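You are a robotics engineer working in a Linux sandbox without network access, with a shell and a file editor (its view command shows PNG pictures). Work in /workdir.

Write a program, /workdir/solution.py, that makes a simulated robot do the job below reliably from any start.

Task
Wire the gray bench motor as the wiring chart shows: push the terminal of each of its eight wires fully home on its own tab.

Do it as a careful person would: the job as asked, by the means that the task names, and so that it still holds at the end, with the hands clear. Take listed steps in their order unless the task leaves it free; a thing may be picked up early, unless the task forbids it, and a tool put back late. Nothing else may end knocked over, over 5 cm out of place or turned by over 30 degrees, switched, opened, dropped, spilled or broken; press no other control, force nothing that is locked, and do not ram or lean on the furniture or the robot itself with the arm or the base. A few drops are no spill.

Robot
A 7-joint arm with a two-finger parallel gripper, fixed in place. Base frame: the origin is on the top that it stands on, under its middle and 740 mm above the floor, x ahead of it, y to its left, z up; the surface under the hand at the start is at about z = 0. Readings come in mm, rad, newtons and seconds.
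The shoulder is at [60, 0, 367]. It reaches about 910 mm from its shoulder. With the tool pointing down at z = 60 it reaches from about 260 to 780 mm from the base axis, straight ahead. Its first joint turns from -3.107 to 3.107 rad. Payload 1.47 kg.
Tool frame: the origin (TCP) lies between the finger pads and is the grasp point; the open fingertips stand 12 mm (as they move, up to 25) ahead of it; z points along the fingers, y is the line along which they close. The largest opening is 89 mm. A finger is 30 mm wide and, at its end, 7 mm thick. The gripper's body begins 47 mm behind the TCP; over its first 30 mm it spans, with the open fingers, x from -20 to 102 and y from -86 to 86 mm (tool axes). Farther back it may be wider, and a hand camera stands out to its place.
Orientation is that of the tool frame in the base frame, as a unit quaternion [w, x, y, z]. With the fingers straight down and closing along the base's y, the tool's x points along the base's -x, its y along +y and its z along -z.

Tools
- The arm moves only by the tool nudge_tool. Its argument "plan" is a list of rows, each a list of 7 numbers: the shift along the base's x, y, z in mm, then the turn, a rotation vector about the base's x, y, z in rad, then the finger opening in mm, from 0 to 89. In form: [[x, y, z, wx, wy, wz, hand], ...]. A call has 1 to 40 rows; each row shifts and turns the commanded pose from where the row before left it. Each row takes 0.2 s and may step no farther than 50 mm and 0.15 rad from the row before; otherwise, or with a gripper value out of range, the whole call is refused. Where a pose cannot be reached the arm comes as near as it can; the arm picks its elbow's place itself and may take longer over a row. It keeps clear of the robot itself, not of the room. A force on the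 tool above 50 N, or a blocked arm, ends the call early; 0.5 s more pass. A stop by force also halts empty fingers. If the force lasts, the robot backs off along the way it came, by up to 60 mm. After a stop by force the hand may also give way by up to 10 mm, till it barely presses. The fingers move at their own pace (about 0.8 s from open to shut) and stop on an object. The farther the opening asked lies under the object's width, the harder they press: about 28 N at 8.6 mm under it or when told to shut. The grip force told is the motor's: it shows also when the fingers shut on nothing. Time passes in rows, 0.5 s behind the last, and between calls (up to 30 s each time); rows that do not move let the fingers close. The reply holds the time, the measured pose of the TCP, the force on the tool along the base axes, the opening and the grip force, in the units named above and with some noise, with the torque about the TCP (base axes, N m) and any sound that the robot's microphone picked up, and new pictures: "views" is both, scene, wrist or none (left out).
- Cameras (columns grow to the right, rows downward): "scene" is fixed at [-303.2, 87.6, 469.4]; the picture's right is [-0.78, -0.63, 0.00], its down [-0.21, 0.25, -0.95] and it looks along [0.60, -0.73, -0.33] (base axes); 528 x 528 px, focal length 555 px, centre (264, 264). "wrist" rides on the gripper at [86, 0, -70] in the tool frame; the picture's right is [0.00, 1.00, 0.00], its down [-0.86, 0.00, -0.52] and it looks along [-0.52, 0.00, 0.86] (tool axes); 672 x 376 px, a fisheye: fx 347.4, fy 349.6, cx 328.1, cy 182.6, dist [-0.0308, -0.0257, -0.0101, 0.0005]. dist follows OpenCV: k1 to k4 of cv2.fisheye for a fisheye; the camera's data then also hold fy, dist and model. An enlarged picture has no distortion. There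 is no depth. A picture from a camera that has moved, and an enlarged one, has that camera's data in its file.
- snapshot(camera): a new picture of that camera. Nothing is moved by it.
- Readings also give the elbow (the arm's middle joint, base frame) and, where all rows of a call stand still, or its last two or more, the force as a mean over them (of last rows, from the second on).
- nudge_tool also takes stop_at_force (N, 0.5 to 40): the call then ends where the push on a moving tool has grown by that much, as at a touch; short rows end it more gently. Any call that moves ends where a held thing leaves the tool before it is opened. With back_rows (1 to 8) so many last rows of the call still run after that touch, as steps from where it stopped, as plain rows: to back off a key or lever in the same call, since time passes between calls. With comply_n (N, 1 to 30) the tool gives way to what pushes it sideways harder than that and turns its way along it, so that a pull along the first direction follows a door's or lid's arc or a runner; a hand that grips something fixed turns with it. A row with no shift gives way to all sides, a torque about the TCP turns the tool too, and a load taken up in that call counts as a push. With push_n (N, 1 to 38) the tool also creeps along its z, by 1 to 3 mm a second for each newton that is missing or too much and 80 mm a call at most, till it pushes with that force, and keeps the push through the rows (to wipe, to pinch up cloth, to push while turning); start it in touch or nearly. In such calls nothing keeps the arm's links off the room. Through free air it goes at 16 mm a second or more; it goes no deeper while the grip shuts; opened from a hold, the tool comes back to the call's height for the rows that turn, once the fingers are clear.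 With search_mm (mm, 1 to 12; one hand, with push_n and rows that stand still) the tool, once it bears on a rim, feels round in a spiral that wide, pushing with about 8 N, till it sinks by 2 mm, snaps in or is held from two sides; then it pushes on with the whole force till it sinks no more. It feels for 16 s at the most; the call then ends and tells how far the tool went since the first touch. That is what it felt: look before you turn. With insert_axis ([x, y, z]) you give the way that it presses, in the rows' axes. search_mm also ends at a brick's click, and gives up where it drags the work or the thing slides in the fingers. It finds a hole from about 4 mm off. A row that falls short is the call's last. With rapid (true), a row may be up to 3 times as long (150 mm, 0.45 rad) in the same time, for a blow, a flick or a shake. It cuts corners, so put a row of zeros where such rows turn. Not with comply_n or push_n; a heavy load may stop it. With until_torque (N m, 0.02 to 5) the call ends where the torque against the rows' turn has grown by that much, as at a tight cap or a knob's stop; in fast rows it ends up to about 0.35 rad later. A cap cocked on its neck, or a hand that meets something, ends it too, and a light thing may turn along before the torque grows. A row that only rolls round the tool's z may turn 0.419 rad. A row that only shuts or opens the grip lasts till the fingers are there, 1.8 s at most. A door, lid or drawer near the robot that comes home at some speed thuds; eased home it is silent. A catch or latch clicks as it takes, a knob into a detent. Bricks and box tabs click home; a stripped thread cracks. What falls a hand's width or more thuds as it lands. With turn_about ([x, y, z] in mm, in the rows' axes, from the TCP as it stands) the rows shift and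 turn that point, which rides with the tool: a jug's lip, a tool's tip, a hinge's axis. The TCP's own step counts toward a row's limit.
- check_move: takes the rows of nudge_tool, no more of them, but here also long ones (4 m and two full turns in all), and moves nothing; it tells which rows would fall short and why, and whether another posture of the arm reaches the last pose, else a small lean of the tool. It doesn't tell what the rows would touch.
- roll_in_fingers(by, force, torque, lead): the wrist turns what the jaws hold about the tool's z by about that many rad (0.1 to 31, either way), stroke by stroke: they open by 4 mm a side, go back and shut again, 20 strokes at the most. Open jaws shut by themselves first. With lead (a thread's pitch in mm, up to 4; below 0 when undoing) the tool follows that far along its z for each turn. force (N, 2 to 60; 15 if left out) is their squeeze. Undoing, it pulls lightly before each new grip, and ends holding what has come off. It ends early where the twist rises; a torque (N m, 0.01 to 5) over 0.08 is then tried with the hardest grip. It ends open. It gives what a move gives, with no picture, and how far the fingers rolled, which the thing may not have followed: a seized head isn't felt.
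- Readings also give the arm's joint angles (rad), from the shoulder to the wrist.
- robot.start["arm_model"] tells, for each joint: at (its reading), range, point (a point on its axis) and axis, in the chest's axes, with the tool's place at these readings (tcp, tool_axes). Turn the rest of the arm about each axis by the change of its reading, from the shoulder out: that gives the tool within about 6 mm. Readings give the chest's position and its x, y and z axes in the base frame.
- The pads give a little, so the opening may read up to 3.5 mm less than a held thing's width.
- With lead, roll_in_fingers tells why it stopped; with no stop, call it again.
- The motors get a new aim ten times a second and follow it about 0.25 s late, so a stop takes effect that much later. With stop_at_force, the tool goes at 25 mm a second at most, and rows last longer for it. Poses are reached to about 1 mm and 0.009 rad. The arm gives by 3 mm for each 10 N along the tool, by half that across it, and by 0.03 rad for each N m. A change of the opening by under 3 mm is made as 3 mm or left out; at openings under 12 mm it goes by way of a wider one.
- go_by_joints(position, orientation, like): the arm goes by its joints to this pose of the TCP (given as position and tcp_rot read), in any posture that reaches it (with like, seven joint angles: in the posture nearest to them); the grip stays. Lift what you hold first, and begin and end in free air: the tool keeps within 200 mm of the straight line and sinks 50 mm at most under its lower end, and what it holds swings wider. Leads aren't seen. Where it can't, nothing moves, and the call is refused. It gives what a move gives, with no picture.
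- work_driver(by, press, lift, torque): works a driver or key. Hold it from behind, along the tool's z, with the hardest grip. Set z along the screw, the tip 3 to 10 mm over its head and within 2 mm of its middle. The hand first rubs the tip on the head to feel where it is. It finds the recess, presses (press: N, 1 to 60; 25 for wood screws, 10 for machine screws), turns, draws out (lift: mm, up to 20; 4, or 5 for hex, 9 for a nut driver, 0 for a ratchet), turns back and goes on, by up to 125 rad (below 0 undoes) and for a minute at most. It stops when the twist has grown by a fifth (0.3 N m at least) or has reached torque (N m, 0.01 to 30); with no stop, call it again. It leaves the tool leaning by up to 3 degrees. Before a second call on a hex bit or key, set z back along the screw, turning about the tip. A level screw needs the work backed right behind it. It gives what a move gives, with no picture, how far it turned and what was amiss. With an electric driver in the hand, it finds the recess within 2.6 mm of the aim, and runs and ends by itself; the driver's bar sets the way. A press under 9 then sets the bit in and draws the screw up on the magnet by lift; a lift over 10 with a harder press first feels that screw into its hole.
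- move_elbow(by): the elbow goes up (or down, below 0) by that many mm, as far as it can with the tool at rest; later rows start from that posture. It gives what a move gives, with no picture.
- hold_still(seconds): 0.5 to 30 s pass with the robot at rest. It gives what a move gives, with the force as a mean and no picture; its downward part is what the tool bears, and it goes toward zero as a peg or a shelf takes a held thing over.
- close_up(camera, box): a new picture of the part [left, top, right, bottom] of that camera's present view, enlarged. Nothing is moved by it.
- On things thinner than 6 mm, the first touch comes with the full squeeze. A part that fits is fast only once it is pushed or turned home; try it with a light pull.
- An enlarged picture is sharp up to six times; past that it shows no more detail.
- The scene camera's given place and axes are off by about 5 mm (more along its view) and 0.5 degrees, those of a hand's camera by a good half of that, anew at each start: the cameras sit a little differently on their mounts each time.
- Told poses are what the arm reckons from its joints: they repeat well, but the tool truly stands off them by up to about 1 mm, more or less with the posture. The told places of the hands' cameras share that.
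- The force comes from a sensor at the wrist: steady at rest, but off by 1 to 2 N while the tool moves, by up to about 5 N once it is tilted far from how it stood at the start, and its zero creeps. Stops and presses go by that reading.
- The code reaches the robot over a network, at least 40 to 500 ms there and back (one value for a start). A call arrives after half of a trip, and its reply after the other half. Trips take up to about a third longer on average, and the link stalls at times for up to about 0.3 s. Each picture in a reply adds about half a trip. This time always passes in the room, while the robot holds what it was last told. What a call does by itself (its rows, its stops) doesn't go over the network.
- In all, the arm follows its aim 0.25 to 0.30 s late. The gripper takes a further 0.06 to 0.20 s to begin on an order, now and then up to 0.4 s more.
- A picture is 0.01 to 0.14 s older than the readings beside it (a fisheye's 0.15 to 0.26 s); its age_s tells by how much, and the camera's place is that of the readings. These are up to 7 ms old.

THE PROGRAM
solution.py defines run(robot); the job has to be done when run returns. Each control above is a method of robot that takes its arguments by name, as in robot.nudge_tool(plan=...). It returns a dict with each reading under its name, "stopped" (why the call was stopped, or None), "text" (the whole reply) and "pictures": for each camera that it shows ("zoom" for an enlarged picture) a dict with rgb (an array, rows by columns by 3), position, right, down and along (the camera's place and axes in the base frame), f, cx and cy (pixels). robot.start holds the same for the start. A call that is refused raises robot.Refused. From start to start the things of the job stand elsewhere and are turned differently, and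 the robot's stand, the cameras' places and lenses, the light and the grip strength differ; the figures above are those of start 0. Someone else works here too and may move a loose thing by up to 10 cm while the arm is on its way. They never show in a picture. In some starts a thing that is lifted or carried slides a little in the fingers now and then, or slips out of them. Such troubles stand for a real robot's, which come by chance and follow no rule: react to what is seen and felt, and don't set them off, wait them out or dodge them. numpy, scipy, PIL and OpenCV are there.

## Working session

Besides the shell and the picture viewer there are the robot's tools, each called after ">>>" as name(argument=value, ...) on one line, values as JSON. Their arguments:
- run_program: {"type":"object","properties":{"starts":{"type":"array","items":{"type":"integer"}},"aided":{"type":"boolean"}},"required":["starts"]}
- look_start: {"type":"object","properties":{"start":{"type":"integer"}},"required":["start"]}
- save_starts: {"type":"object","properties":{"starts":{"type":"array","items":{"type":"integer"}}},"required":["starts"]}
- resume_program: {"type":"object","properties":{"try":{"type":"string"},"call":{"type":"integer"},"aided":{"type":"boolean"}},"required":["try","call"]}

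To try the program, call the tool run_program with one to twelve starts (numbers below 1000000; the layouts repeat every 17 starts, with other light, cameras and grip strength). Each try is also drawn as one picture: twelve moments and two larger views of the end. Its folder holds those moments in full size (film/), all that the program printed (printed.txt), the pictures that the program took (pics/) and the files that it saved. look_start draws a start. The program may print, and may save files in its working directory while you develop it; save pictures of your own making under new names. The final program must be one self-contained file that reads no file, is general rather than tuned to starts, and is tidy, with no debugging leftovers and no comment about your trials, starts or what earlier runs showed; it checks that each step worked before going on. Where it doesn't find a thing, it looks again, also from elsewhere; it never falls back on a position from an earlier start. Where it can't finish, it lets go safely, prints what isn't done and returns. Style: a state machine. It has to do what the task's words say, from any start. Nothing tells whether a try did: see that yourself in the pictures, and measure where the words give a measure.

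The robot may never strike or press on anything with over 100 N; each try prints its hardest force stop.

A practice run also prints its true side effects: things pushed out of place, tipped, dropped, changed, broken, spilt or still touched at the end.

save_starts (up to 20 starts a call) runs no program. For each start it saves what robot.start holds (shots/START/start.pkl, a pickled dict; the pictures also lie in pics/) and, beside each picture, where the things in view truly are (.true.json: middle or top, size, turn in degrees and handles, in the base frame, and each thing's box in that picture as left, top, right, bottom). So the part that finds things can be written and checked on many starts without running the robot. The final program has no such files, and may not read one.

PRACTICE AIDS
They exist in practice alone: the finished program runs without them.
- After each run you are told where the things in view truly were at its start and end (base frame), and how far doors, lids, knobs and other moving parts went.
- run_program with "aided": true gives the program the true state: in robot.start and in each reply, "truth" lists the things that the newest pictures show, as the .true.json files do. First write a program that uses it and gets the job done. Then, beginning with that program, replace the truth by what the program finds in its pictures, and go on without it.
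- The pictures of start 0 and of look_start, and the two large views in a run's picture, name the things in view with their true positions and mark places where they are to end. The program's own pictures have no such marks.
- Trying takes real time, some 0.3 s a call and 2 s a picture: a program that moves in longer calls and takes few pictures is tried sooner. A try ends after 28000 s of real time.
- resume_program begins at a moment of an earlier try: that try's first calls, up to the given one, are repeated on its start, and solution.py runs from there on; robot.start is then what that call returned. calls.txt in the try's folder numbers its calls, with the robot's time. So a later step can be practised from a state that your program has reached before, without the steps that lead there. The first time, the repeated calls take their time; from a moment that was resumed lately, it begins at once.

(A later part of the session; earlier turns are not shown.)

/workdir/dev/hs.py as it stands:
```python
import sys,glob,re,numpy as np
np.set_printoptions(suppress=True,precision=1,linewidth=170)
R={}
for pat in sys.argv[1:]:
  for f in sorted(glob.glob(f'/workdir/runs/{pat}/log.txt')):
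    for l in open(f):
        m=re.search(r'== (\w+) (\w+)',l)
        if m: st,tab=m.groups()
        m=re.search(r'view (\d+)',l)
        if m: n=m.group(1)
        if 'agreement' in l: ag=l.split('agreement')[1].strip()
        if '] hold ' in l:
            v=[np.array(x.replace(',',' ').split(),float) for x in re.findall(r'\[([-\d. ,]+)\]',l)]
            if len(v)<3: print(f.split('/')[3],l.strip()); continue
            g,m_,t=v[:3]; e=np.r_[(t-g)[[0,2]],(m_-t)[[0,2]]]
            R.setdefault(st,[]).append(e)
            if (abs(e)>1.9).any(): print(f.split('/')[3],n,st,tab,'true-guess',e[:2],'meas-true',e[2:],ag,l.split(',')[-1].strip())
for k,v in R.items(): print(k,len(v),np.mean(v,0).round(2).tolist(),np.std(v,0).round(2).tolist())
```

>>> run_program(starts=[25,28,33,34,40,43,44,49,35,36,45,50], aided=true)

```text
start 25: the program ran to its end; ended at 873 s after 479 calls; force stops 0; side effects: none; picture: runs/026_start25/film.png
truly, at the start (base frame, mm): white motor wire middle [281.0, -434.0, 13.0]; white spade terminal middle [262.0, -473.0, 3.0], turned 173.0 degrees; black motor wire middle [261.0, -425.0, 9.0]; black spade terminal middle [225.0, -491.0, 3.0], turned 176.0 degrees; green motor wire middle [214.0, -431.0, 8.0]; green spade terminal middle [141.0, -526.0, 3.0], turned -173.0 degrees; red motor wire middle [287.0, -664.0, 18.0]; red spade terminal middle [261.0, -646.0, 3.0], turned 4.0 degrees; orange motor wire middle [260.0, -656.0, 10.0]; orange spade terminal middle [227.0, -599.0, 3.0], turned 1.0 degrees; brown motor wire middle [248.0, -691.0, 8.0]; brown spade terminal middle [207.0, -646.0, 3.0], turned -5.0 degrees; blue motor wire middle [226.0, -681.0, 8.0]; blue spade terminal middle [170.0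, -592.0, 3.0], turned -8.0 degrees; yellow motor wire middle [209.0, -689.0, 6.0]; yellow spade terminal middle [129.0, -579.0, 3.0], turned -8.0 degrees
truly, at the end (base frame, mm): white motor wire middle [260.0, -500.0, 63.0]; white spade terminal middle [296.0, -528.0, 98.0], turned -90.0 degrees; black motor wire middle [252.0, -473.0, 44.0]; black spade terminal middle [296.0, -498.0, 98.0], turned -90.0 degrees; green motor wire middle [244.0, -516.0, 37.0]; green spade terminal middle [296.0, -590.0, 98.0], turned -90.0 degrees; red motor wire middle [265.0, -597.0, 46.0]; red spade terminal middle [296.0, -571.0, 56.0], turned -90.0 degrees; orange motor wire middle [259.0, -625.0, 26.0]; orange spade terminal middle [296.0, -601.0, 56.0], turned -90.0 degrees; brown motor wire middle [245.0, -594.0, 32.0]; brown spade terminal middle [296.0, -541.0, 56.0], turned -90.0 degrees; blue motor wire middle [246.0, -623.0, 36.0]; blue spade terminal middle [296.0, -558.0, 98.0], turned -90.0 degrees; yellow motor wire middle [230.0, -602.0, 17.0]; yellow spade terminal middle [296.0, -511.0, 56.0], turned -90.0 degrees
All eight terminals are home.

start 28: the program ran to its end; ended at 989 s after 524 calls; force stops 0; side effects: none; picture: runs/026_start28/film.png
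truly, at the start (base frame, mm): white motor wire middle [405.0, 221.0, 12.0]; white spade terminal middle [462.0, 218.0, 3.0], turned -83.0 degrees; black motor wire middle [365.0, 204.0, 9.0]; black spade terminal middle [415.0, 166.0, 3.0], turned -91.0 degrees; green motor wire middle [364.0, 176.0, 8.0]; green spade terminal middle [449.0, 102.0, 3.0], turned -93.0 degrees; red motor wire middle [613.0, 236.0, 18.0]; red spade terminal middle [590.0, 218.0, 3.0], turned 83.0 degrees; orange motor wire middle [616.0, 215.0, 10.0]; orange spade terminal middle [567.0, 186.0, 3.0], turned 89.0 degrees; brown motor wire middle [640.0, 197.0, 8.0]; brown spade terminal middle [594.0, 150.0, 3.0], turned 85.0 degrees; blue motor wire middle [636.0, 181.0, 7.0]; blue spade terminal middle [548.0, 116.0, 3.0], turned 96.0 degrees; yellow motor wire middle [642.0, 154.0, 6.0]; yellow spade terminal middle [539.0, 59.0, 3.0], turned 82.0 degrees
truly, at the end (base frame, mm): white motor wire middle [448.0, 211.0, 59.0]; white spade terminal middle [478.0, 245.0, 98.0], turned 0.0 degrees; black motor wire middle [425.0, 199.0, 51.0]; black spade terminal middle [448.0, 245.0, 98.0], turned 0.0 degrees; green motor wire middle [470.0, 192.0, 35.0]; green spade terminal middle [540.0, 245.0, 98.0], turned 0.0 degrees; red motor wire middle [549.0, 214.0, 46.0]; red spade terminal middle [521.0, 245.0, 56.0], turned 0.0 degrees; orange motor wire middle [576.0, 205.0, 33.0]; orange spade terminal middle [551.0, 245.0, 56.0], turned 0.0 degrees; brown motor wire middle [539.0, 197.0, 25.0]; brown spade terminal middle [491.0, 245.0, 56.0], turned 0.0 degrees; blue motor wire middle [574.0, 196.0, 35.0]; blue spade terminal middle [508.0, 245.0, 98.0], turned 0.0 degrees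; yellow motor wire middle [554.0, 179.0, 17.0]; yellow spade terminal middle [461.0, 245.0, 56.0], turned 0.0 degrees
All eight terminals are home.

start 33: the program ran to its end; ended at 963 s after 532 calls; force stops 0; side effects: none; picture: runs/026_start33/film.png
truly, at the start (base frame, mm): white motor wire middle [282.0, -393.0, 12.0]; white spade terminal middle [272.0, -442.0, 3.0], turned 176.0 degrees; black motor wire middle [250.0, -372.0, 9.0]; black spade terminal middle [199.0, -431.0, 3.0], turned 177.0 degrees; green motor wire middle [224.0, -368.0, 8.0]; green spade terminal middle [152.0, -454.0, 3.0], turned -179.0 degrees; red motor wire middle [272.0, -578.0, 12.0]; red spade terminal middle [276.0, -530.0, 3.0], turned 4.0 degrees; orange motor wire middle [259.0, -607.0, 10.0]; orange spade terminal middle [233.0, -550.0, 3.0], turned -6.0 degrees; brown motor wire middle [248.0, -635.0, 8.0]; brown spade terminal middle [203.0, -579.0, 3.0], turned -4.0 degrees; blue motor wire middle [231.0, -634.0, 7.0]; blue spade terminal middle [174.0, -546.0, 3.0], turned 4.0 degrees; yellow motor wire middle [210.0, -657.0, 6.0]; yellow spade terminal middle [128.0, -567.0, 3.0], turned -8.0 degrees
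truly, at the end (base frame, mm): white motor wire middle [261.0, -448.0, 59.0]; white spade terminal middle [296.0, -478.0, 98.0], turned -90.0 degrees; black motor wire middle [252.0, -420.0, 47.0]; black spade terminal middle [296.0, -448.0, 98.0], turned -90.0 degrees; green motor wire middle [243.0, -467.0, 37.0]; green spade terminal middle [296.0, -540.0, 98.0], turned -90.0 degrees; red motor wire middle [268.0, -551.0, 36.0]; red spade terminal middle [296.0, -521.0, 56.0], turned -90.0 degrees; orange motor wire middle [258.0, -571.0, 27.0]; orange spade terminal middle [296.0, -551.0, 56.0], turned -90.0 degrees; brown motor wire middle [248.0, -548.0, 23.0]; brown spade terminal middle [296.0, -491.0, 56.0], turned -90.0 degrees; blue motor wire middle [244.0, -570.0, 35.0]; blue spade terminal middle [296.0, -508.0, 98.0], turned -90.0 degrees; yellow motor wire middle [228.0, -546.0, 16.0]; yellow spade terminal middle [296.0, -461.0, 56.0], turned -90.0 degrees
All eight terminals are home.

start 34: the program ran to its end; ended at 857 s after 468 calls; force stops 0; side effects: none; picture: runs/026_start34/film.png
truly, at the start (base frame, mm): white motor wire middle [225.0, -399.0, 12.0]; white spade terminal middle [210.0, -454.0, 3.0], turned 175.0 degrees; black motor wire middle [198.0, -386.0, 9.0]; black spade terminal middle [158.0, -458.0, 3.0], turned -179.0 degrees; green motor wire middle [160.0, -368.0, 8.0]; green spade terminal middle [70.0, -444.0, 3.0], turned 180.0 degrees; red motor wire middle [234.0, -612.0, 17.0]; red spade terminal middle [210.0, -589.0, 3.0], turned 0.0 degrees; orange motor wire middle [209.0, -605.0, 10.0]; orange spade terminal middle [176.0, -545.0, 3.0], turned -1.0 degrees; brown motor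 wire middle [192.0, -615.0, 8.0]; brown spade terminal middle [145.0, -538.0, 3.0], turned 6.0 degrees; blue motor wire middle [184.0, -657.0, 7.0]; blue spade terminal middle [123.0, -596.0, 3.0], turned 8.0 degrees; yellow motor wire middle [161.0, -667.0, 6.0]; yellow spade terminal middle [72.0, -587.0, 3.0], turned 7.0 degrees
truly, at the end (base frame, mm): white motor wire middle [211.0, -450.0, 59.0]; white spade terminal middle [246.0, -478.0, 98.0], turned -90.0 degrees; black motor wire middle [203.0, -423.0, 44.0]; black spade terminal middle [246.0, -448.0, 98.0], turned -90.0 degrees; green motor wire middle [193.0, -465.0, 39.0]; green spade terminal middle [246.0, -540.0, 98.0], turned -90.0 degrees; red motor wire middle [219.0, -548.0, 42.0]; red spade terminal middle [246.0, -521.0, 56.0], turned -90.0 degrees; orange motor wire middle [210.0, -576.0, 25.0]; orange spade terminal middle [246.0, -551.0, 56.0], turned -90.0 degrees; brown motor wire middle [199.0, -553.0, 25.0]; brown spade terminal middle [246.0, -491.0, 56.0], turned -90.0 degrees; blue motor wire middle [194.0, -564.0, 36.0]; blue spade terminal middle [246.0, -508.0, 98.0], turned -90.0 degrees; yellow motor wire middle [178.0, -542.0, 17.0]; yellow spade terminal middle [246.0, -461.0, 56.0], turned -90.0 degrees
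All eight terminals are home.

start 40: the program ran to its end; ended at 969 s after 537 calls; force stops 0; side effects: none; picture: runs/026_start40/film.png
truly, at the start (base frame, mm): white motor wire middle [325.0, -380.0, 12.0]; white spade terminal middle [305.0, -408.0, 3.0], turned -175.0 degrees; black motor wire middle [312.0, -386.0, 10.0]; black spade terminal middle [279.0, -466.0, 3.0], turned 174.0 degrees; green motor wire middle [269.0, -366.0, 8.0]; green spade terminal middle [175.0, -440.0, 3.0], turned -174.0 degrees; red motor wire middle [327.0, -598.0, 14.0]; red spade terminal middle [312.0, -559.0, 3.0], turned 6.0 degrees; orange motor wire middle [317.0, -627.0, 10.0]; orange spade terminal middle [282.0, -598.0, 3.0], turned -2.0 degrees; brown motor wire middle [307.0, -624.0, 8.0]; brown spade terminal middle [280.0, -552.0, 3.0], turned -5.0 degrees; blue motor wire middle [284.0, -630.0, 7.0]; blue spade terminal middle [232.0, -538.0, 3.0], turned 2.0 degrees; yellow motor wire middle [254.0, -642.0, 6.0]; yellow spade terminal middle [163.0, -539.0, 3.0], turned -3.0 degrees
truly, at the end (base frame, mm): white motor wire middle [310.0, -450.0, 66.0]; white spade terminal middle [346.0, -478.0, 98.0], turned -90.0 degrees; black motor wire middle [305.0, -423.0, 39.0]; black spade terminal middle [346.0, -448.0, 98.0], turned -90.0 degrees; green motor wire middle [297.0, -454.0, 39.0]; green spade terminal middle [346.0, -540.0, 98.0], turned -90.0 degrees; red motor wire middle [316.0, -551.0, 39.0]; red spade terminal middle [346.0, -521.0, 56.0], turned -90.0 degrees; orange motor wire middle [314.0, -570.0, 31.0]; orange spade terminal middle [346.0, -551.0, 56.0], turned -90.0 degrees; brown motor wire middle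 [298.0, -549.0, 23.0]; brown spade terminal middle [346.0, -491.0, 56.0], turned -90.0 degrees; blue motor wire middle [297.0, -573.0, 35.0]; blue spade terminal middle [346.0, -508.0, 98.0], turned -90.0 degrees; yellow motor wire middle [280.0, -550.0, 17.0]; yellow spade terminal middle [346.0, -461.0, 56.0], turned -89.0 degrees
All eight terminals are home.

start 43: the program ran to its end; ended at 934 s after 539 calls; force stops 0; side effects: none; picture: runs/026_start43/film.png
truly, at the start (base frame, mm): white motor wire middle [334.0, -434.0, 13.0]; white spade terminal middle [325.0, -474.0, 3.0], turned 179.0 degrees; black motor wire middle [310.0, -411.0, 9.0]; black spade terminal middle [267.0, -456.0, 3.0], turned -175.0 degrees; green motor wire middle [280.0, -394.0, 8.0]; green spade terminal middle [194.0, -451.0, 3.0], turned 178.0 degrees; red motor wire middle [320.0, -630.0, 13.0]; red spade terminal middle [325.0, -583.0, 3.0], turned -8.0 degrees; orange motor wire middle [312.0, -670.0, 10.0]; orange spade terminal middle [273.0, -632.0, 3.0], turned 0.0 degrees; brown motor wire middle [296.0, -668.0, 9.0]; brown spade terminal middle [244.0, -591.0, 3.0], turned -5.0 degrees; blue motor wire middle [285.0, -703.0, 7.0]; blue spade terminal middle [235.0, -635.0, 3.0], turned -2.0 degrees; yellow motor wire middle [255.0, -719.0, 6.0]; yellow spade terminal middle [154.0, -646.0, 3.0], turned -5.0 degrees
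truly, at the end (base frame, mm): white motor wire middle [309.0, -498.0, 65.0]; white spade terminal middle [346.0, -528.0, 98.0], turned -90.0 degrees; black motor wire middle [301.0, -468.0, 51.0]; black spade terminal middle [346.0, -498.0, 98.0], turned -90.0 degrees; green motor wire middle [292.0, -520.0, 39.0]; green spade terminal middle [346.0, -590.0, 98.0], turned -90.0 degrees; red motor wire middle [317.0, -599.0, 37.0]; red spade terminal middle [346.0, -571.0, 56.0], turned -90.0 degrees; orange motor wire middle [306.0, -625.0, 34.0]; orange spade terminal middle [346.0, -601.0, 56.0], turned -90.0 degrees; brown motor wire middle [299.0, -605.0, 24.0]; brown spade terminal middle [346.0, -541.0, 56.0], turned -89.0 degrees; blue motor wire middle [294.0, -617.0, 36.0]; blue spade terminal middle [346.0, -558.0, 98.0], turned -90.0 degrees; yellow motor wire middle [278.0, -596.0, 17.0]; yellow spade terminal middle [346.0, -511.0, 56.0], turned -90.0 degrees
All eight terminals are home.

start 44: the program ran to its end; ended at 810 s after 469 calls; force stops 0; side effects: none; picture: runs/026_start44/film.png
truly, at the start (base frame, mm): white motor wire middle [313.0, 222.0, 12.0]; white spade terminal middle [374.0, 225.0, 3.0], turned -88.0 degrees; black motor wire middle [294.0, 192.0, 9.0]; black spade terminal middle [373.0, 151.0, 3.0], turned -86.0 degrees; green motor wire middle [272.0, 158.0, 8.0]; green spade terminal middle [351.0, 71.0, 3.0], turned -86.0 degrees; red motor wire middle [487.0, 217.0, 13.0]; red spade terminal middle [440.0, 204.0, 3.0], turned 94.0 degrees; orange motor wire middle [504.0, 204.0, 10.0]; orange spade terminal middle [446.0, 171.0, 3.0], turned 85.0 degrees; brown motor wire middle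 [522.0, 192.0, 8.0]; brown spade terminal middle [453.0, 143.0, 3.0], turned 87.0 degrees; blue motor wire middle [554.0, 179.0, 7.0]; blue spade terminal middle [491.0, 115.0, 3.0], turned 94.0 degrees; yellow motor wire middle [541.0, 150.0, 7.0]; yellow spade terminal middle [436.0, 71.0, 3.0], turned 88.0 degrees
truly, at the end (base frame, mm): white motor wire middle [351.0, 213.0, 54.0]; white spade terminal middle [378.0, 245.0, 98.0], turned 0.0 degrees; black motor wire middle [325.0, 203.0, 41.0]; black spade terminal middle [348.0, 245.0, 98.0], turned 0.0 degrees; green motor wire middle [361.0, 195.0, 38.0]; green spade terminal middle [440.0, 245.0, 98.0], turned -1.0 degrees; red motor wire middle [448.0, 216.0, 36.0]; red spade terminal middle [421.0, 245.0, 56.0], turned 0.0 degrees; orange motor wire middle [476.0, 207.0, 29.0]; orange spade terminal middle [451.0, 245.0, 56.0], turned -1.0 degrees; brown motor wire middle [446.0, 197.0, 23.0]; brown spade terminal middle [391.0, 245.0, 56.0], turned -1.0 degrees; blue motor wire middle [465.0, 193.0, 36.0]; blue spade terminal middle [408.0, 245.0, 98.0], turned 0.0 degrees; yellow motor wire middle [443.0, 176.0, 16.0]; yellow spade terminal middle [361.0, 245.0, 56.0], turned 0.0 degrees
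All eight terminals are home.

start 49: the program ran to its end; ended at 894 s after 542 calls; force stops 0; side effects: none; picture: runs/026_start49/film.png
truly, at the start (base frame, mm): white motor wire middle [319.0, -406.0, 12.0]; white spade terminal middle [313.0, -465.0, 3.0], turned -174.0 degrees; black motor wire middle [292.0, -382.0, 9.0]; black spade terminal middle [239.0, -449.0, 3.0], turned -178.0 degrees; green motor wire middle [266.0, -374.0, 7.0]; green spade terminal middle [191.0, -461.0, 3.0], turned -175.0 degrees; red motor wire middle [341.0, -612.0, 21.0]; red spade terminal middle [335.0, -584.0, 3.0], turned 0.0 degrees; orange motor wire middle [314.0, -611.0, 10.0]; orange spade terminal middle [280.0, -557.0, 3.0], turned 5.0 degrees; brown motor wire middle [294.0, -618.0, 8.0]; brown spade terminal middle [249.0, -544.0, 3.0], turned 0.0 degrees; blue motor wire middle [281.0, -655.0, 7.0]; blue spade terminal middle [222.0, -593.0, 3.0], turned 3.0 degrees; yellow motor wire middle [253.0, -637.0, 7.0]; yellow spade terminal middle [183.0, -527.0, 3.0], turned 2.0 degrees
truly, at the end (base frame, mm): white motor wire middle [312.0, -448.0, 57.0]; white spade terminal middle [346.0, -478.0, 98.0], turned -90.0 degrees; black motor wire middle [303.0, -419.0, 45.0]; black spade terminal middle [346.0, -448.0, 98.0], turned -90.0 degrees; green motor wire middle [295.0, -466.0, 37.0]; green spade terminal middle [346.0, -540.0, 98.0], turned -90.0 degrees; red motor wire middle [317.0, -548.0, 44.0]; red spade terminal middle [346.0, -521.0, 56.0], turned -90.0 degrees; orange motor wire middle [309.0, -577.0, 27.0]; orange spade terminal middle [346.0, -551.0, 56.0], turned -90.0 degrees; brown motor wire middle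 [299.0, -547.0, 23.0]; brown spade terminal middle [346.0, -491.0, 56.0], turned -90.0 degrees; blue motor wire middle [302.0, -573.0, 36.0]; blue spade terminal middle [346.0, -508.0, 98.0], turned -90.0 degrees; yellow motor wire middle [287.0, -555.0, 15.0]; yellow spade terminal middle [346.0, -461.0, 56.0], turned -90.0 degrees
All eight terminals are home.

start 35: the program ran to its end; ended at 688 s after 434 calls; force stops 0; side effects: none; picture: runs/026_start35/film.png
truly, at the start (base frame, mm): white motor wire middle [323.0, -388.0, 12.0]; white spade terminal middle [294.0, -432.0, 3.0], turned 176.0 degrees; black motor wire middle [305.0, -372.0, 9.0]; black spade terminal middle [263.0, -431.0, 3.0], turned 178.0 degrees; green motor wire middle [266.0, -381.0, 8.0]; green spade terminal middle [190.0, -475.0, 3.0], turned 176.0 degrees; red motor wire middle [339.0, -614.0, 19.0]; red spade terminal middle [314.0, -597.0, 3.0], turned 7.0 degrees; orange motor wire middle [317.0, -619.0, 10.0]; orange spade terminal middle [285.0, -575.0, 3.0], turned 0.0 degrees; brown motor wire middle [297.0, -629.0, 8.0]; brown spade terminal middle [249.0, -565.0, 3.0], turned 2.0 degrees; blue motor wire middle [279.0, -653.0, 7.0]; blue spade terminal middle [219.0, -589.0, 3.0], turned -5.0 degrees; yellow motor wire middle [262.0, -652.0, 6.0]; yellow spade terminal middle [175.0, -553.0, 3.0], turned 2.0 degrees
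truly, at the end (base frame, mm): white motor wire middle [310.0, -446.0, 63.0]; white spade terminal middle [346.0, -478.0, 98.0], turned -90.0 degrees; black motor wire middle [301.0, -422.0, 46.0]; black spade terminal middle [346.0, -448.0, 98.0], turned -90.0 degrees; green motor wire middle [294.0, -468.0, 37.0]; green spade terminal middle [346.0, -540.0, 98.0], turned -90.0 degrees; red motor wire middle [315.0, -548.0, 46.0]; red spade terminal middle [346.0, -521.0, 56.0], turned -90.0 degrees; orange motor wire middle [305.0, -575.0, 34.0]; orange spade terminal middle [346.0, -551.0, 56.0], turned -90.0 degrees; brown motor wire middle [297.0, -543.0, 23.0]; brown spade terminal middle [346.0, -491.0, 56.0], turned -90.0 degrees; blue motor wire middle [295.0, -568.0, 36.0]; blue spade terminal middle [346.0, -508.0, 98.0], turned -90.0 degrees; yellow motor wire middle [277.0, -549.0, 17.0]; yellow spade terminal middle [346.0, -461.0, 56.0], turned -89.0 degrees
All eight terminals are home.

start 36: the program ran to its end; ended at 1029 s after 611 calls; force stops 0; side effects: none; picture: runs/026_start36/film.png
truly, at the start (base frame, mm): white motor wire middle [447.0, 273.0, 12.0]; white spade terminal middle [500.0, 259.0, 3.0], turned -88.0 degrees; black motor wire middle [428.0, 248.0, 9.0]; black spade terminal middle [493.0, 202.0, 3.0], turned -88.0 degrees; green motor wire middle [405.0, 218.0, 8.0]; green spade terminal middle [471.0, 128.0, 3.0], turned -90.0 degrees; red motor wire middle [637.0, 274.0, 13.0]; red spade terminal middle [592.0, 271.0, 3.0], turned 97.0 degrees; orange motor wire middle [676.0, 265.0, 10.0]; orange spade terminal middle [646.0, 226.0, 3.0], turned 89.0 degrees; brown motor wire middle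 [661.0, 240.0, 9.0]; brown spade terminal middle [582.0, 200.0, 3.0], turned 87.0 degrees; blue motor wire middle [703.0, 233.0, 7.0]; blue spade terminal middle [636.0, 178.0, 3.0], turned 90.0 degrees; yellow motor wire middle [695.0, 220.0, 6.0]; yellow spade terminal middle [585.0, 160.0, 3.0], turned 98.0 degrees
truly, at the end (base frame, mm): white motor wire middle [497.0, 260.0, 60.0]; white spade terminal middle [528.0, 295.0, 98.0], turned 0.0 degrees; black motor wire middle [470.0, 252.0, 45.0]; black spade terminal middle [498.0, 295.0, 98.0], turned 0.0 degrees; green motor wire middle [517.0, 243.0, 38.0]; green spade terminal middle [590.0, 295.0, 98.0], turned 0.0 degrees; red motor wire middle [598.0, 267.0, 35.0]; red spade terminal middle [571.0, 295.0, 56.0], turned 0.0 degrees; orange motor wire middle [625.0, 256.0, 34.0]; orange spade terminal middle [601.0, 295.0, 56.0], turned 0.0 degrees; brown motor wire middle [598.0, 248.0, 23.0]; brown spade terminal middle [541.0, 295.0, 56.0], turned 0.0 degrees; blue motor wire middle [602.0, 240.0, 35.0]; blue spade terminal middle [558.0, 295.0, 98.0], turned 0.0 degrees; yellow motor wire middle [619.0, 242.0, 16.0]; yellow spade terminal middle [511.0, 295.0, 56.0], turned 0.0 degrees
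All eight terminals are home.

start 45: the program ran to its end; ended at 917 s after 554 calls; force stops 0; side effects: none; picture: runs/026_start45/film.png
truly, at the start (base frame, mm): white motor wire middle [405.0, 221.0, 12.0]; white spade terminal middle [462.0, 218.0, 3.0], turned -83.0 degrees; black motor wire middle [365.0, 204.0, 9.0]; black spade terminal middle [415.0, 166.0, 3.0], turned -91.0 degrees; green motor wire middle [364.0, 176.0, 8.0]; green spade terminal middle [449.0, 102.0, 3.0], turned -93.0 degrees; red motor wire middle [613.0, 236.0, 18.0]; red spade terminal middle [590.0, 218.0, 3.0], turned 83.0 degrees; orange motor wire middle [616.0, 215.0, 10.0]; orange spade terminal middle [567.0, 186.0, 3.0], turned 89.0 degrees; brown motor wire middle [640.0, 197.0, 8.0]; brown spade terminal middle [594.0, 150.0, 3.0], turned 85.0 degrees; blue motor wire middle [636.0, 181.0, 7.0]; blue spade terminal middle [548.0, 116.0, 3.0], turned 96.0 degrees; yellow motor wire middle [642.0, 154.0, 6.0]; yellow spade terminal middle [539.0, 59.0, 3.0], turned 82.0 degrees
truly, at the end (base frame, mm): white motor wire middle [447.0, 211.0, 59.0]; white spade terminal middle [478.0, 245.0, 98.0], turned 0.0 degrees; black motor wire middle [425.0, 199.0, 51.0]; black spade terminal middle [448.0, 245.0, 98.0], turned 0.0 degrees; green motor wire middle [470.0, 192.0, 35.0]; green spade terminal middle [540.0, 245.0, 98.0], turned 0.0 degrees; red motor wire middle [548.0, 214.0, 46.0]; red spade terminal middle [521.0, 245.0, 56.0], turned 0.0 degrees; orange motor wire middle [576.0, 206.0, 32.0]; orange spade terminal middle [551.0, 245.0, 56.0], turned 0.0 degrees; brown motor wire middle [539.0, 197.0, 25.0]; brown spade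 terminal middle [491.0, 245.0, 56.0], turned 0.0 degrees; blue motor wire middle [575.0, 196.0, 35.0]; blue spade terminal middle [508.0, 245.0, 98.0], turned 0.0 degrees; yellow motor wire middle [554.0, 179.0, 17.0]; yellow spade terminal middle [461.0, 245.0, 56.0], turned 0.0 degrees
All eight terminals are home.

start 50: the program ran to its end; ended at 882 s after 530 calls; force stops 0; side effects: none; picture: runs/026_start50/film.png
truly, at the start (base frame, mm): white motor wire middle [282.0, -393.0, 12.0]; white spade terminal middle [271.0, -442.0, 3.0], turned 176.0 degrees; black motor wire middle [250.0, -372.0, 9.0]; black spade terminal middle [198.0, -431.0, 3.0], turned 177.0 degrees; green motor wire middle [224.0, -368.0, 8.0]; green spade terminal middle [152.0, -454.0, 3.0], turned -179.0 degrees; red motor wire middle [272.0, -578.0, 12.0]; red spade terminal middle [276.0, -530.0, 3.0], turned 4.0 degrees; orange motor wire middle [259.0, -607.0, 10.0]; orange spade terminal middle [233.0, -550.0, 3.0], turned -7.0 degrees; brown motor wire middle [248.0, -635.0, 8.0]; brown spade terminal middle [202.0, -579.0, 3.0], turned -4.0 degrees; blue motor wire middle [231.0, -635.0, 7.0]; blue spade terminal middle [174.0, -546.0, 3.0], turned 4.0 degrees; yellow motor wire middle [209.0, -657.0, 6.0]; yellow spade terminal middle [128.0, -567.0, 3.0], turned -8.0 degrees
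truly, at the end (base frame, mm): white motor wire middle [261.0, -448.0, 60.0]; white spade terminal middle [296.0, -478.0, 98.0], turned -90.0 degrees; black motor wire middle [252.0, -420.0, 46.0]; black spade terminal middle [296.0, -448.0, 98.0], turned -90.0 degrees; green motor wire middle [243.0, -467.0, 37.0]; green spade terminal middle [296.0, -540.0, 98.0], turned -90.0 degrees; red motor wire middle [268.0, -549.0, 34.0]; red spade terminal middle [296.0, -521.0, 56.0], turned -90.0 degrees; orange motor wire middle [257.0, -570.0, 27.0]; orange spade terminal middle [296.0, -551.0, 56.0], turned -90.0 degrees; brown motor wire middle [248.0, -548.0, 23.0]; brown spade terminal middle [296.0, -491.0, 56.0], turned -90.0 degrees; blue motor wire middle [244.0, -570.0, 35.0]; blue spade terminal middle [296.0, -508.0, 98.0], turned -90.0 degrees; yellow motor wire middle [228.0, -546.0, 17.0]; yellow spade terminal middle [296.0, -461.0, 56.0], turned -90.0 degrees
All eight terminals are home.
```

```bash
cd /workdir; cp -r src dev/src_026; cat dev/sm.py; python dev/sm.py '026*' | grep -v "^ *[0-9]* .*release" | cut -c1-200 | head -70
```

```text
import sys,re,glob
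# one line per attempt
for run in sys.argv[1:]:
  for f in sorted(glob.glob(f'/workdir/runs/{run}/log.txt')):
    print('#',f.split('/')[-2]); cur=None; out=[]; v=0
    for l in open(f):
        m=re.match(r'\[(\d+)s c(\d+)\] (.*)',l)
        if not m:
            if 'pop' in l or 'thud' in l: cur.append('HEARD:'+('pop' if 'pop' in l else 'thud'))
            if 'Error' in l: out.append([l.strip()])
            continue
        t=re.sub(r'\s+',' ',m.group(3)); n=[float(x) for x in re.findall(r'-?\d+\.?\d*',t)]
        if t.startswith('view'): v=int(n[0])
        elif t.startswith(('== approach','== reseat','== inspect','== find_motor')): cur=[f'c{m.group(2)} v{v+1} '+(t[3:] if 'approach' not in t else 't'+t[-1])]; out.append(cur)
        elif t.startswith('replan'): cur.append(('plug ' if 'True' in t else 'move ')+('None' if 'None' in t else f"{'ends' if 'ends' in t else 's'}{n[1]:.0f} w{n[2]:.0f} x{n[3]:.0f}"+(f' lean{n[6]},{n[7]}' if abs(n[6])+abs(n[7])>.02 else '')))
        elif t.startswith('close look') and n[7]<0.7: cur.append(f'look{n[7]}/{n[-2]}')
        elif t.startswith('sweep'): cur.append(f'sweep{n[0]:.0f},{n[1]:.0f}')
        elif t.startswith('down') and abs(n[2])>0.8: cur.append(f'down{n[2]}')
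        elif t.startswith('rest'): cur.append(f'rest{n[0]:.0f},{n[1]:.0f}')
        elif t.startswith('agreement') and (n[0]<.7 or abs(n[1])>1.5 or abs(n[4])>3 or abs(n[5])>3): cur.append(f'hold{n[0]} x{n[1]} p{n[4]:.0f} r{n[5]:.0f}')
        elif t.startswith('pushed'): cur.append(('snap' if 'True' in t else 'NOSNAP')+f'{n[0]:.1f},{n[1]:.1f},{n[2]:.1f}'+(f' pull{n[3]}/{n[4]}' if n[3]<3 or n[4]>.6 else ''))
        elif t.startswith('seat'): cur.append(f'[{n[3]:.1f} {n[6]:.0f} {n[7]:.0f} {n[-1]}]' if 'None' not in t else '[None]')
        elif t.startswith(('BLOCKED','END','short','shifted')): cur.append(t[:60]+(f' {m.group(1)}s' if t[0]=='E' else ''))
        elif t.startswith('unreach') and cur[-1]!='U': cur.append('U')
        elif t.startswith('elbow'): cur.append('E')
    for c in out: print(' '.join(c))
# 026_start25
c1 v1 find_motor None
c59 v15 t6 move s1 w17 x-4 rest-154,-48
c90 v19 t2 plug s35 w17 x-12 lean0.12,0.01 snap0.6,-0.6,0.1
c136 v25 t3 plug s5 w17 x-12 sweep-6,0 snap0.7,-0.1,-0.7 E
c188 v32 t1 plug s1 w17 x-12 snap2.1,-0.3,0.0
c235 v38 t0 plug s44 w17 x-12 lean0.12,-0.02 snap-0.2,-0.6,0.0
c268 v41 inspect 0 [0.6 0 1 0.92] [-0.0 0 2 0.89] [0.2 0 2 0.91] [0.6 -0 -0 0.96]
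c293 v47 t5 plug s40 w19 x8 lean0.12,-0.01 snap-1.2,-0.2,-0.7 E
c339 v53 t4 plug s8 w17 x8 sweep-12,0 snap-0.0,-0.4,-0.1
c389 v60 t6 plug s1 w17 x-8 snap0.3,-0.7,-0.1
c435 v66 t7 plug s0 w17 x8 snap-1.0,-0.4,-0.6
c467 v69 inspect 7 [0.3 -0 2 0.83] [-0.2 -0 2 0.84] [-0.2 0 1 0.82] [0.5 -0 0 0.83] [-0.1 1 -1 0.78] [0.2 1 -0 0.83] [0.2 0 -0 0.85] [-0.2 0 -1 0.89] END cpu 118.927003609 872s
# 026_start28
c1 v1 find_motor None
c59 v15 t5 move ends66 w35 x10 lean0.31,0.03 rest-64,84
c88 v19 t6 move s0 w17 x-4 rest-160,-42 E
c120 v23 t2 plug s71 w19 x-12 lean0.12,-0.02 snap1.6,-0.5,-0.4
c166 v29 t3 plug s1 w17 x-12 snap0.9,-0.5,-0.3 E
c212 v35 t1 plug s1 w17 x-12 snap0.6,-0.5,0.1
c258 v41 t0 plug s1 w17 x-12 snap0.6,-0.8,-0.6
c291 v44 inspect 0 [0.2 0 3 0.94] [-0.1 0 1 0.87] [-0.1 -0 0 0.94] [0.6 0 -0 0.93] E
c317 v50 t5 move ends60 w35 x-0 lean0.04,-0.03 rest-58,102
c346 v54 t5 plug s7 w17 x8 lean0.02,-0.06 hold0.82 x-0.25 p-2 r5 snap-0.8,-0.6,-1.0
c390 v60 t4 plug s2 w17 x8 snap-0.5,-0.5,-0.7
c434 v66 t6 plug s0 w17 x-8 snap0.2,-0.1,-0.2 E
c480 v72 t7 plug s1 w17 x8 snap-0.2,-0.3,-0.3
c512 v75 inspect 7 [0.2 -0 3 0.86] [-0.2 0 0 0.89] [-0.2 -0 -2 0.84] [0.5 0 -0 0.81] [-0.2 0 0 0.83] [0.2 -0 -1 0.91] [0.3 -0 0 0.91] [-0.2 -0 -1 0.91] END cpu 146.599990566 989s
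# 026_start33
c1 v1 find_motor None
c59 v15 t5 move ends68 w35 x10 lean0.31,-0.02 rest-70,78
c88 v19 t6 move s0 w17 x-4 rest-154,-30 E
c120 v23 t2 move ends70 w35 x11 lean0.41,0.03 rest-106,-6
c149 v27 t2 plug s4 w17 x-12 snap0.6,-0.1,-0.1
c195 v33 t3 plug s59 w14 x-12 lean-0.12,0.02 sweep-12,0 down-0.93 snap0.5,0.2,-0.2 E
c246 v40 t1 plug s1 w17 x-12 down-0.83 snap0.8,-0.3,-0.7
c292 v46 t0 plug s1 w17 x-12 snap0.1,-0.0,-0.4
c325 v49 inspect 0 [0.3 -0 2 0.95] [-0.1 0 2 0.9] [0.1 -0 1 0.94] [0.6 0 -1 0.94] E
c351 v55 t5 plug s23 w17 x12 down-0.9 hold0.76 x1.24 p8 r0 hold0.67 x0.25 p-2 r0 snap1.5,-0.1,0.8
c397 v61 t4 plug s1 w17 x8 hold0.82 x-0.25 p-4 r-5 snap-0.1,-0.0,-0.3
c442 v67 t6 plug s0 w17 x-8 snap0.4,0.0,-0.3 E
c488 v73 t7 plug s1 w17 x8 snap0.4,0.0,-0.4
c520 v76 inspect 7 [0.2 -0 2 0.84] [-0.2 0 0 0.9] [-0.1 -1 -1 0.82] [0.4 -0 1 0.86] [-0.2 1 -2 0.83] [0.2 0 1 0.91] [0.3 -0 -1 0.89] [-0.1 -0 -1 0.87] END cpu 150.874411627 963s
# 026_start34
c1 v1 find_motor None
c59 v15 t5 move ends63 w35 x10 lean0.21,-0.02 rest-58,96 E
c89 v19 t2 plug s24 w17 x-12 lean0.07,0.0 hold0.95 x1.5 p4 r0 snap0.3,-0.2,-0.3
c134 v25 t3 plug s13 w19 x-12 sweep-12,0 snap-0.7,-0.0,-0.2 E
c186 v32 t1 plug s0 w17 x-12 hold0.93 x-0.25 p4 r0 snap-0.2,0.1,-0.1
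c231 v38 t0 plug s0 w17 x-12 snap-0.1,-0.0,-0.1
c264 v41 inspect 0 [0.2 0 -0 0.95] [-0.4 0 3 0.89] [0.4 -0 1 0.92] [0.3 -0 2 0.96] E
c290 v47 t5 plug s14 w17 x12 snap-1.8,-0.1,-0.7
c334 v53 t4 plug s1 w17 x8 snap-1.1,-0.1,-0.6 E
c379 v59 t6 plug s13 w17 x-8 snap-0.3,-0.1,0.1
c424 v65 t7 plug s1 w17 x8 snap-0.2,0.1,0.1
c456 v68 inspect 7 [0.3 -1 0 0.9] [-0.2 0 2 0.89] [0.0 -1 -2 0.79] [0.6 -0 2 0.77] [-0.2 -0 -1 0.82] [0.1 0 1 0.85] [0.2 -0 0 0.87] [0.0 -1 1 0.85] END cpu 115.536617057 856s
# 026_start35
c1 v1 find_motor None
c59 v15 t2 plug s65 w14 x-12 lean0.12,0.01 down-0.85 snap0.7,0.3,0.5 E
c106 v21 t3 plug s1 w17 x-12 snap0.2,0.1,-0.0
c151 v27 t1 plug s44 w14 x-12 snap-0.3,0.2,-0.1 E
c197 v33 t0 plug s0 w17 x-12 snap-0.3,-0.1,-0.8
c230 v36 inspect 0 [0.5 0 1 0.94] [0.7 -0 2 0.88] [0.1 -0 2 0.93] [0.5 -0 -0 0.93]
c255 v42 t5 plug s19 w14 x12 snap0.2,-0.0,-0.7 E
c301 v48 t4 plug s13 w17 x8 snap-0.7,0.4,-1.4
c345 v54 t6 plug s8 w17 x-8 snap-0.3,0.2,-0.0
c390 v60 t7 plug s1 w17 x8 snap-0.3,0.2,-0.1
c422 v63 inspect 7 [0.5 0 1 0.92] [-0.2 0 1 0.88] [-0.2 -0 -0 0.85] [0.5 -0 -0 0.76] [-0.1 -0 -0 0.82] [0.3 0 1 0.9] [0.3 -0 -0 0.92] [-0.1 -0 -0 0.89] END cpu 108.09633273 688s
# 026_start36
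c1 v1 find_motor None
```

```bash
cd /workdir; grep -c "" runs/026*/log.txt | head -0; grep "BLOCKED\|short\|reseat\|pushed False\|Traceback" runs/026*/log.txt | cut -c6-200; python dev/hs.py '026*'; python dev/ps.py '026*' | tail -12; grep END runs/026*/log.txt | cut -c6-80
```

```text
026_start36/log.txt:[229s c159] BLOCKED stopped in row 8: the held thing left the tool; the commanded pose is now the measured one
026_start36/log.txt:[394s c255] pushed False [3.46 0.24 0.73] pull 4.8 0.0 [2.6 0.8 0. ]
026_start43/log.txt:[44s c47] unreachable [-52. -85. 220.] would fall short: row 3 (row 3: the arm is stretched; short by 9.0 mm and 0.07 rad; no clear posture reaches the last pose from here; it
026_start43/log.txt:[95s c77] unreachable [-52. -85. 220.] would fall short: row 2 (row 2: the arm is stretched; short by 15.0 mm and 0.052 rad; no clear posture reaches the last pose from here; 
026_start43/log.txt:[146s c108] unreachable [-52. -85. 220.] would fall short: row 4 (row 4: the arm is stretched; short by 6.0 mm and 0.087 rad; no clear posture reaches the last pose from here;
026_start43/log.txt:[196s c138] unreachable [-52. -85. 220.] would fall short: row 1 (row 1: the arm is stretched; short by 10.0 mm and 0.035 rad; no clear posture reaches the last pose from here
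026_start43/log.txt:[276s c185] unreachable [-52. -85. 220.] would fall short: row 1 (row 1: the arm is stretched; short by 11.0 mm and 0.052 rad; no clear posture reaches the last pose from here
026_start43/log.txt:[362s c233] unreachable [-52. -85. 220.] would fall short: row 1 (row 1: the arm is stretched; short by 9.0 mm and 0.07 rad; no clear posture reaches the last pose from here; 
026_start43/log.txt:[442s c279] unreachable [-52. -85. 220.] would fall short: row 1 (row 1: the arm is stretched; short by 11.0 mm and 0.035 rad; no clear posture reaches the last pose from here
026_start43/log.txt:[539s c338] unreachable [-52. -85. 220.] would fall short: row 1 (row 1: the arm is stretched; short by 16.0 mm and 0.035 rad; no clear posture reaches the last pose from here
026_start43/log.txt:[630s c384] unreachable [-52. -85. 220.] would fall short: row 6 (row 6: the arm is stretched; short by 4.0 mm and 0.105 rad; no clear posture reaches the last pose from here;
026_start43/log.txt:[731s c436] unreachable [-52. -85. 220.] would fall short: row 6 (row 6: the arm is stretched; short by 5.0 mm and 0.087 rad; no clear posture reaches the last pose from here;
026_start43/log.txt:[831s c482] unreachable [-52. -85. 220.] would fall short: row 1 (row 1: the arm is stretched; short by 10.0 mm and 0.035 rad; no clear posture reaches the last pose from here
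026_start45/log.txt:[212s c148] pushed False [-4.05  0.37 -0.22] pull 5.3 0.2 [ 3.4 -2.2  0.6]
026_start45/log.txt:[469s c300] pushed False [-4.23  0.5  -1.47] pull 4.5 0.2 [ 2.7 -1.4 -0.6]
026_start49/log.txt:[117s c99] BLOCKED stopped in row 4: the held thing left the tool; the commanded pose is now the measured one
026_start49/log.txt:[243s c173] pushed False [-2.79 -0.02  0.84] pull 3.3 0.2 [ 6.31 -1.38 -3.7 ]
026_start33 57 carry 5 true-guess [-0.7  2. ] meas-true [ 0.9 -2. ] 0.67 [ 0.25  0.   -0.03] [-2.  0.] 89)
026_start36 38 lift 3 true-guess [-0.2  2.9] meas-true [ 1.3 -1.1] 0.96 [-1.02  0.   -1.83] [10.  0.] 101)
026_start36 40 push 3 true-guess [5.9 0.6] meas-true [-1.1  0.8] 0.95 [-5.    0.   -0.57] [-4.  0.] 95)
026_start40 28 lift 2 true-guess [2.  0.2] meas-true [-0.7 -0.2] 0.87 [-1.25  0.   -0.03] [-2.  0.] 88)
026_start43 28 lift 2 true-guess [ 2.9 -0.1] meas-true [-2.3  0.8] 0.94 [-1.25  0.    0.03] [ 2. -4.] 92)
026_start45 58 carry 5 true-guess [-1.7  0.5] meas-true [ 2.  -0.5] 0.85 [0.25 0.   0.  ] [-0.  0.] 90)
026_start49 30 push 2 true-guess [2.5 0.8] meas-true [-1.2  0.8] 0.94 [-2.25  0.   -0.5 ] [-0. -5.] 95)
026_start50 28 lift 2 true-guess [ 2.1 -0.4] meas-true [-1.6  0.3] 0.89 [-0.5   0.    0.07] [4. 0.] 93)
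lift 97 [0.12, -0.0, -0.22, 0.07] [0.97, 0.59, 0.77, 0.59]
carry 97 [0.26, -0.03, -0.28, 0.03] [0.65, 0.63, 0.68, 0.63]
push 4 [2.4, 0.39, -0.94, 0.45] [2.19, 0.34, 0.46, 0.43]
start50 2 [26. 26. 26.] res -0.04 tilt 2.0 z [34.3 35.1 35.4] Fx [ -7 -10 -13 -14 -16] Fy [1 2 2 0 2] Fz [0 1 2 1 2] [4]
start50 3 [26.6 26.6 26.6] res -0.12 tilt 1.7 z [36.2 36.4 36.5] Fx [ -9 -11 -14 -16 -16] Fy [3 2 2 1 0] Fz [3 1 2 0 0] [5]
start50 1 [25.2 25.2 25.1] res 0.0 tilt 1.8 z [34.7 35.3 35. ] Fx [ -8 -10 -13 -12 -17] Fy [2 0 0 0 2] Fz [4 2 0 0 2] [4]
start50 0 [25.1 25.2 25.2] res -0.19 tilt 2.0 z [34.6 35.  35.1] Fx [ -9 -11 -15 -14 -17] Fy [2 1 2 1 0] Fz [3 1 2 0 1] [4]
start50 5 [26.3 26.3 26.2] res -0.61 tilt 2.0 z [37.4 36.6 36.7] Fx [-10 -13 -15 -14 -20] Fy [2 2 1 0 2] Fz [3 2 1 0 2] [4]
start50 4 [25.4 25.4 25.4] res -0.31 tilt -0.1 z [35.3 36.1 35.9] Fx [-10 -13 -12 -16 -21] Fy [0 2 1 0 0] Fz [0 1 0 2 1] [3]
start50 6 [25.2 25.3 25.2] res -0.24 tilt -0.1 z [35.9 35.9 35.7] Fx [ -7 -10 -13 -12 -16] Fy [2 0 2 0 1] Fz [2 1 2 0 1] [4]
start50 7 [25.3 25.3 25.2] res -0.61 tilt 0.2 z [35.9 35.9 35.9] Fx [-10 -11 -15 -12 -18] Fy [ 4  3  3 -1  3] Fz [ 2  1  2 -2  2] [4]
pre -0.24 0.36
post -0.23 0.37
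mean -0.23 0.36
const -0.18 0.74
026_start25/log.txt:[872s c479] END cpu 118.927003609
026_start28/log.txt:[989s c524] END cpu 146.599990566
026_start33/log.txt:[963s c532] END cpu 150.874411627
026_start34/log.txt:[856s c468] END cpu 115.536617057
026_start35/log.txt:[688s c434] END cpu 108.09633273
026_start36/log.txt:[1028s c611] END cpu 141.979184809
026_start40/log.txt:[968s c537] END cpu 168.96172462
026_start43/log.txt:[933s c539] END cpu 171.079869061
026_start44/log.txt:[810s c469] END cpu 142.420244832
026_start45/log.txt:[917s c554] END cpu 141.22160528
026_start49/log.txt:[894s c542] END cpu 148.275427361
026_start50/log.txt:[882s c530] END cpu 148.424017781
```

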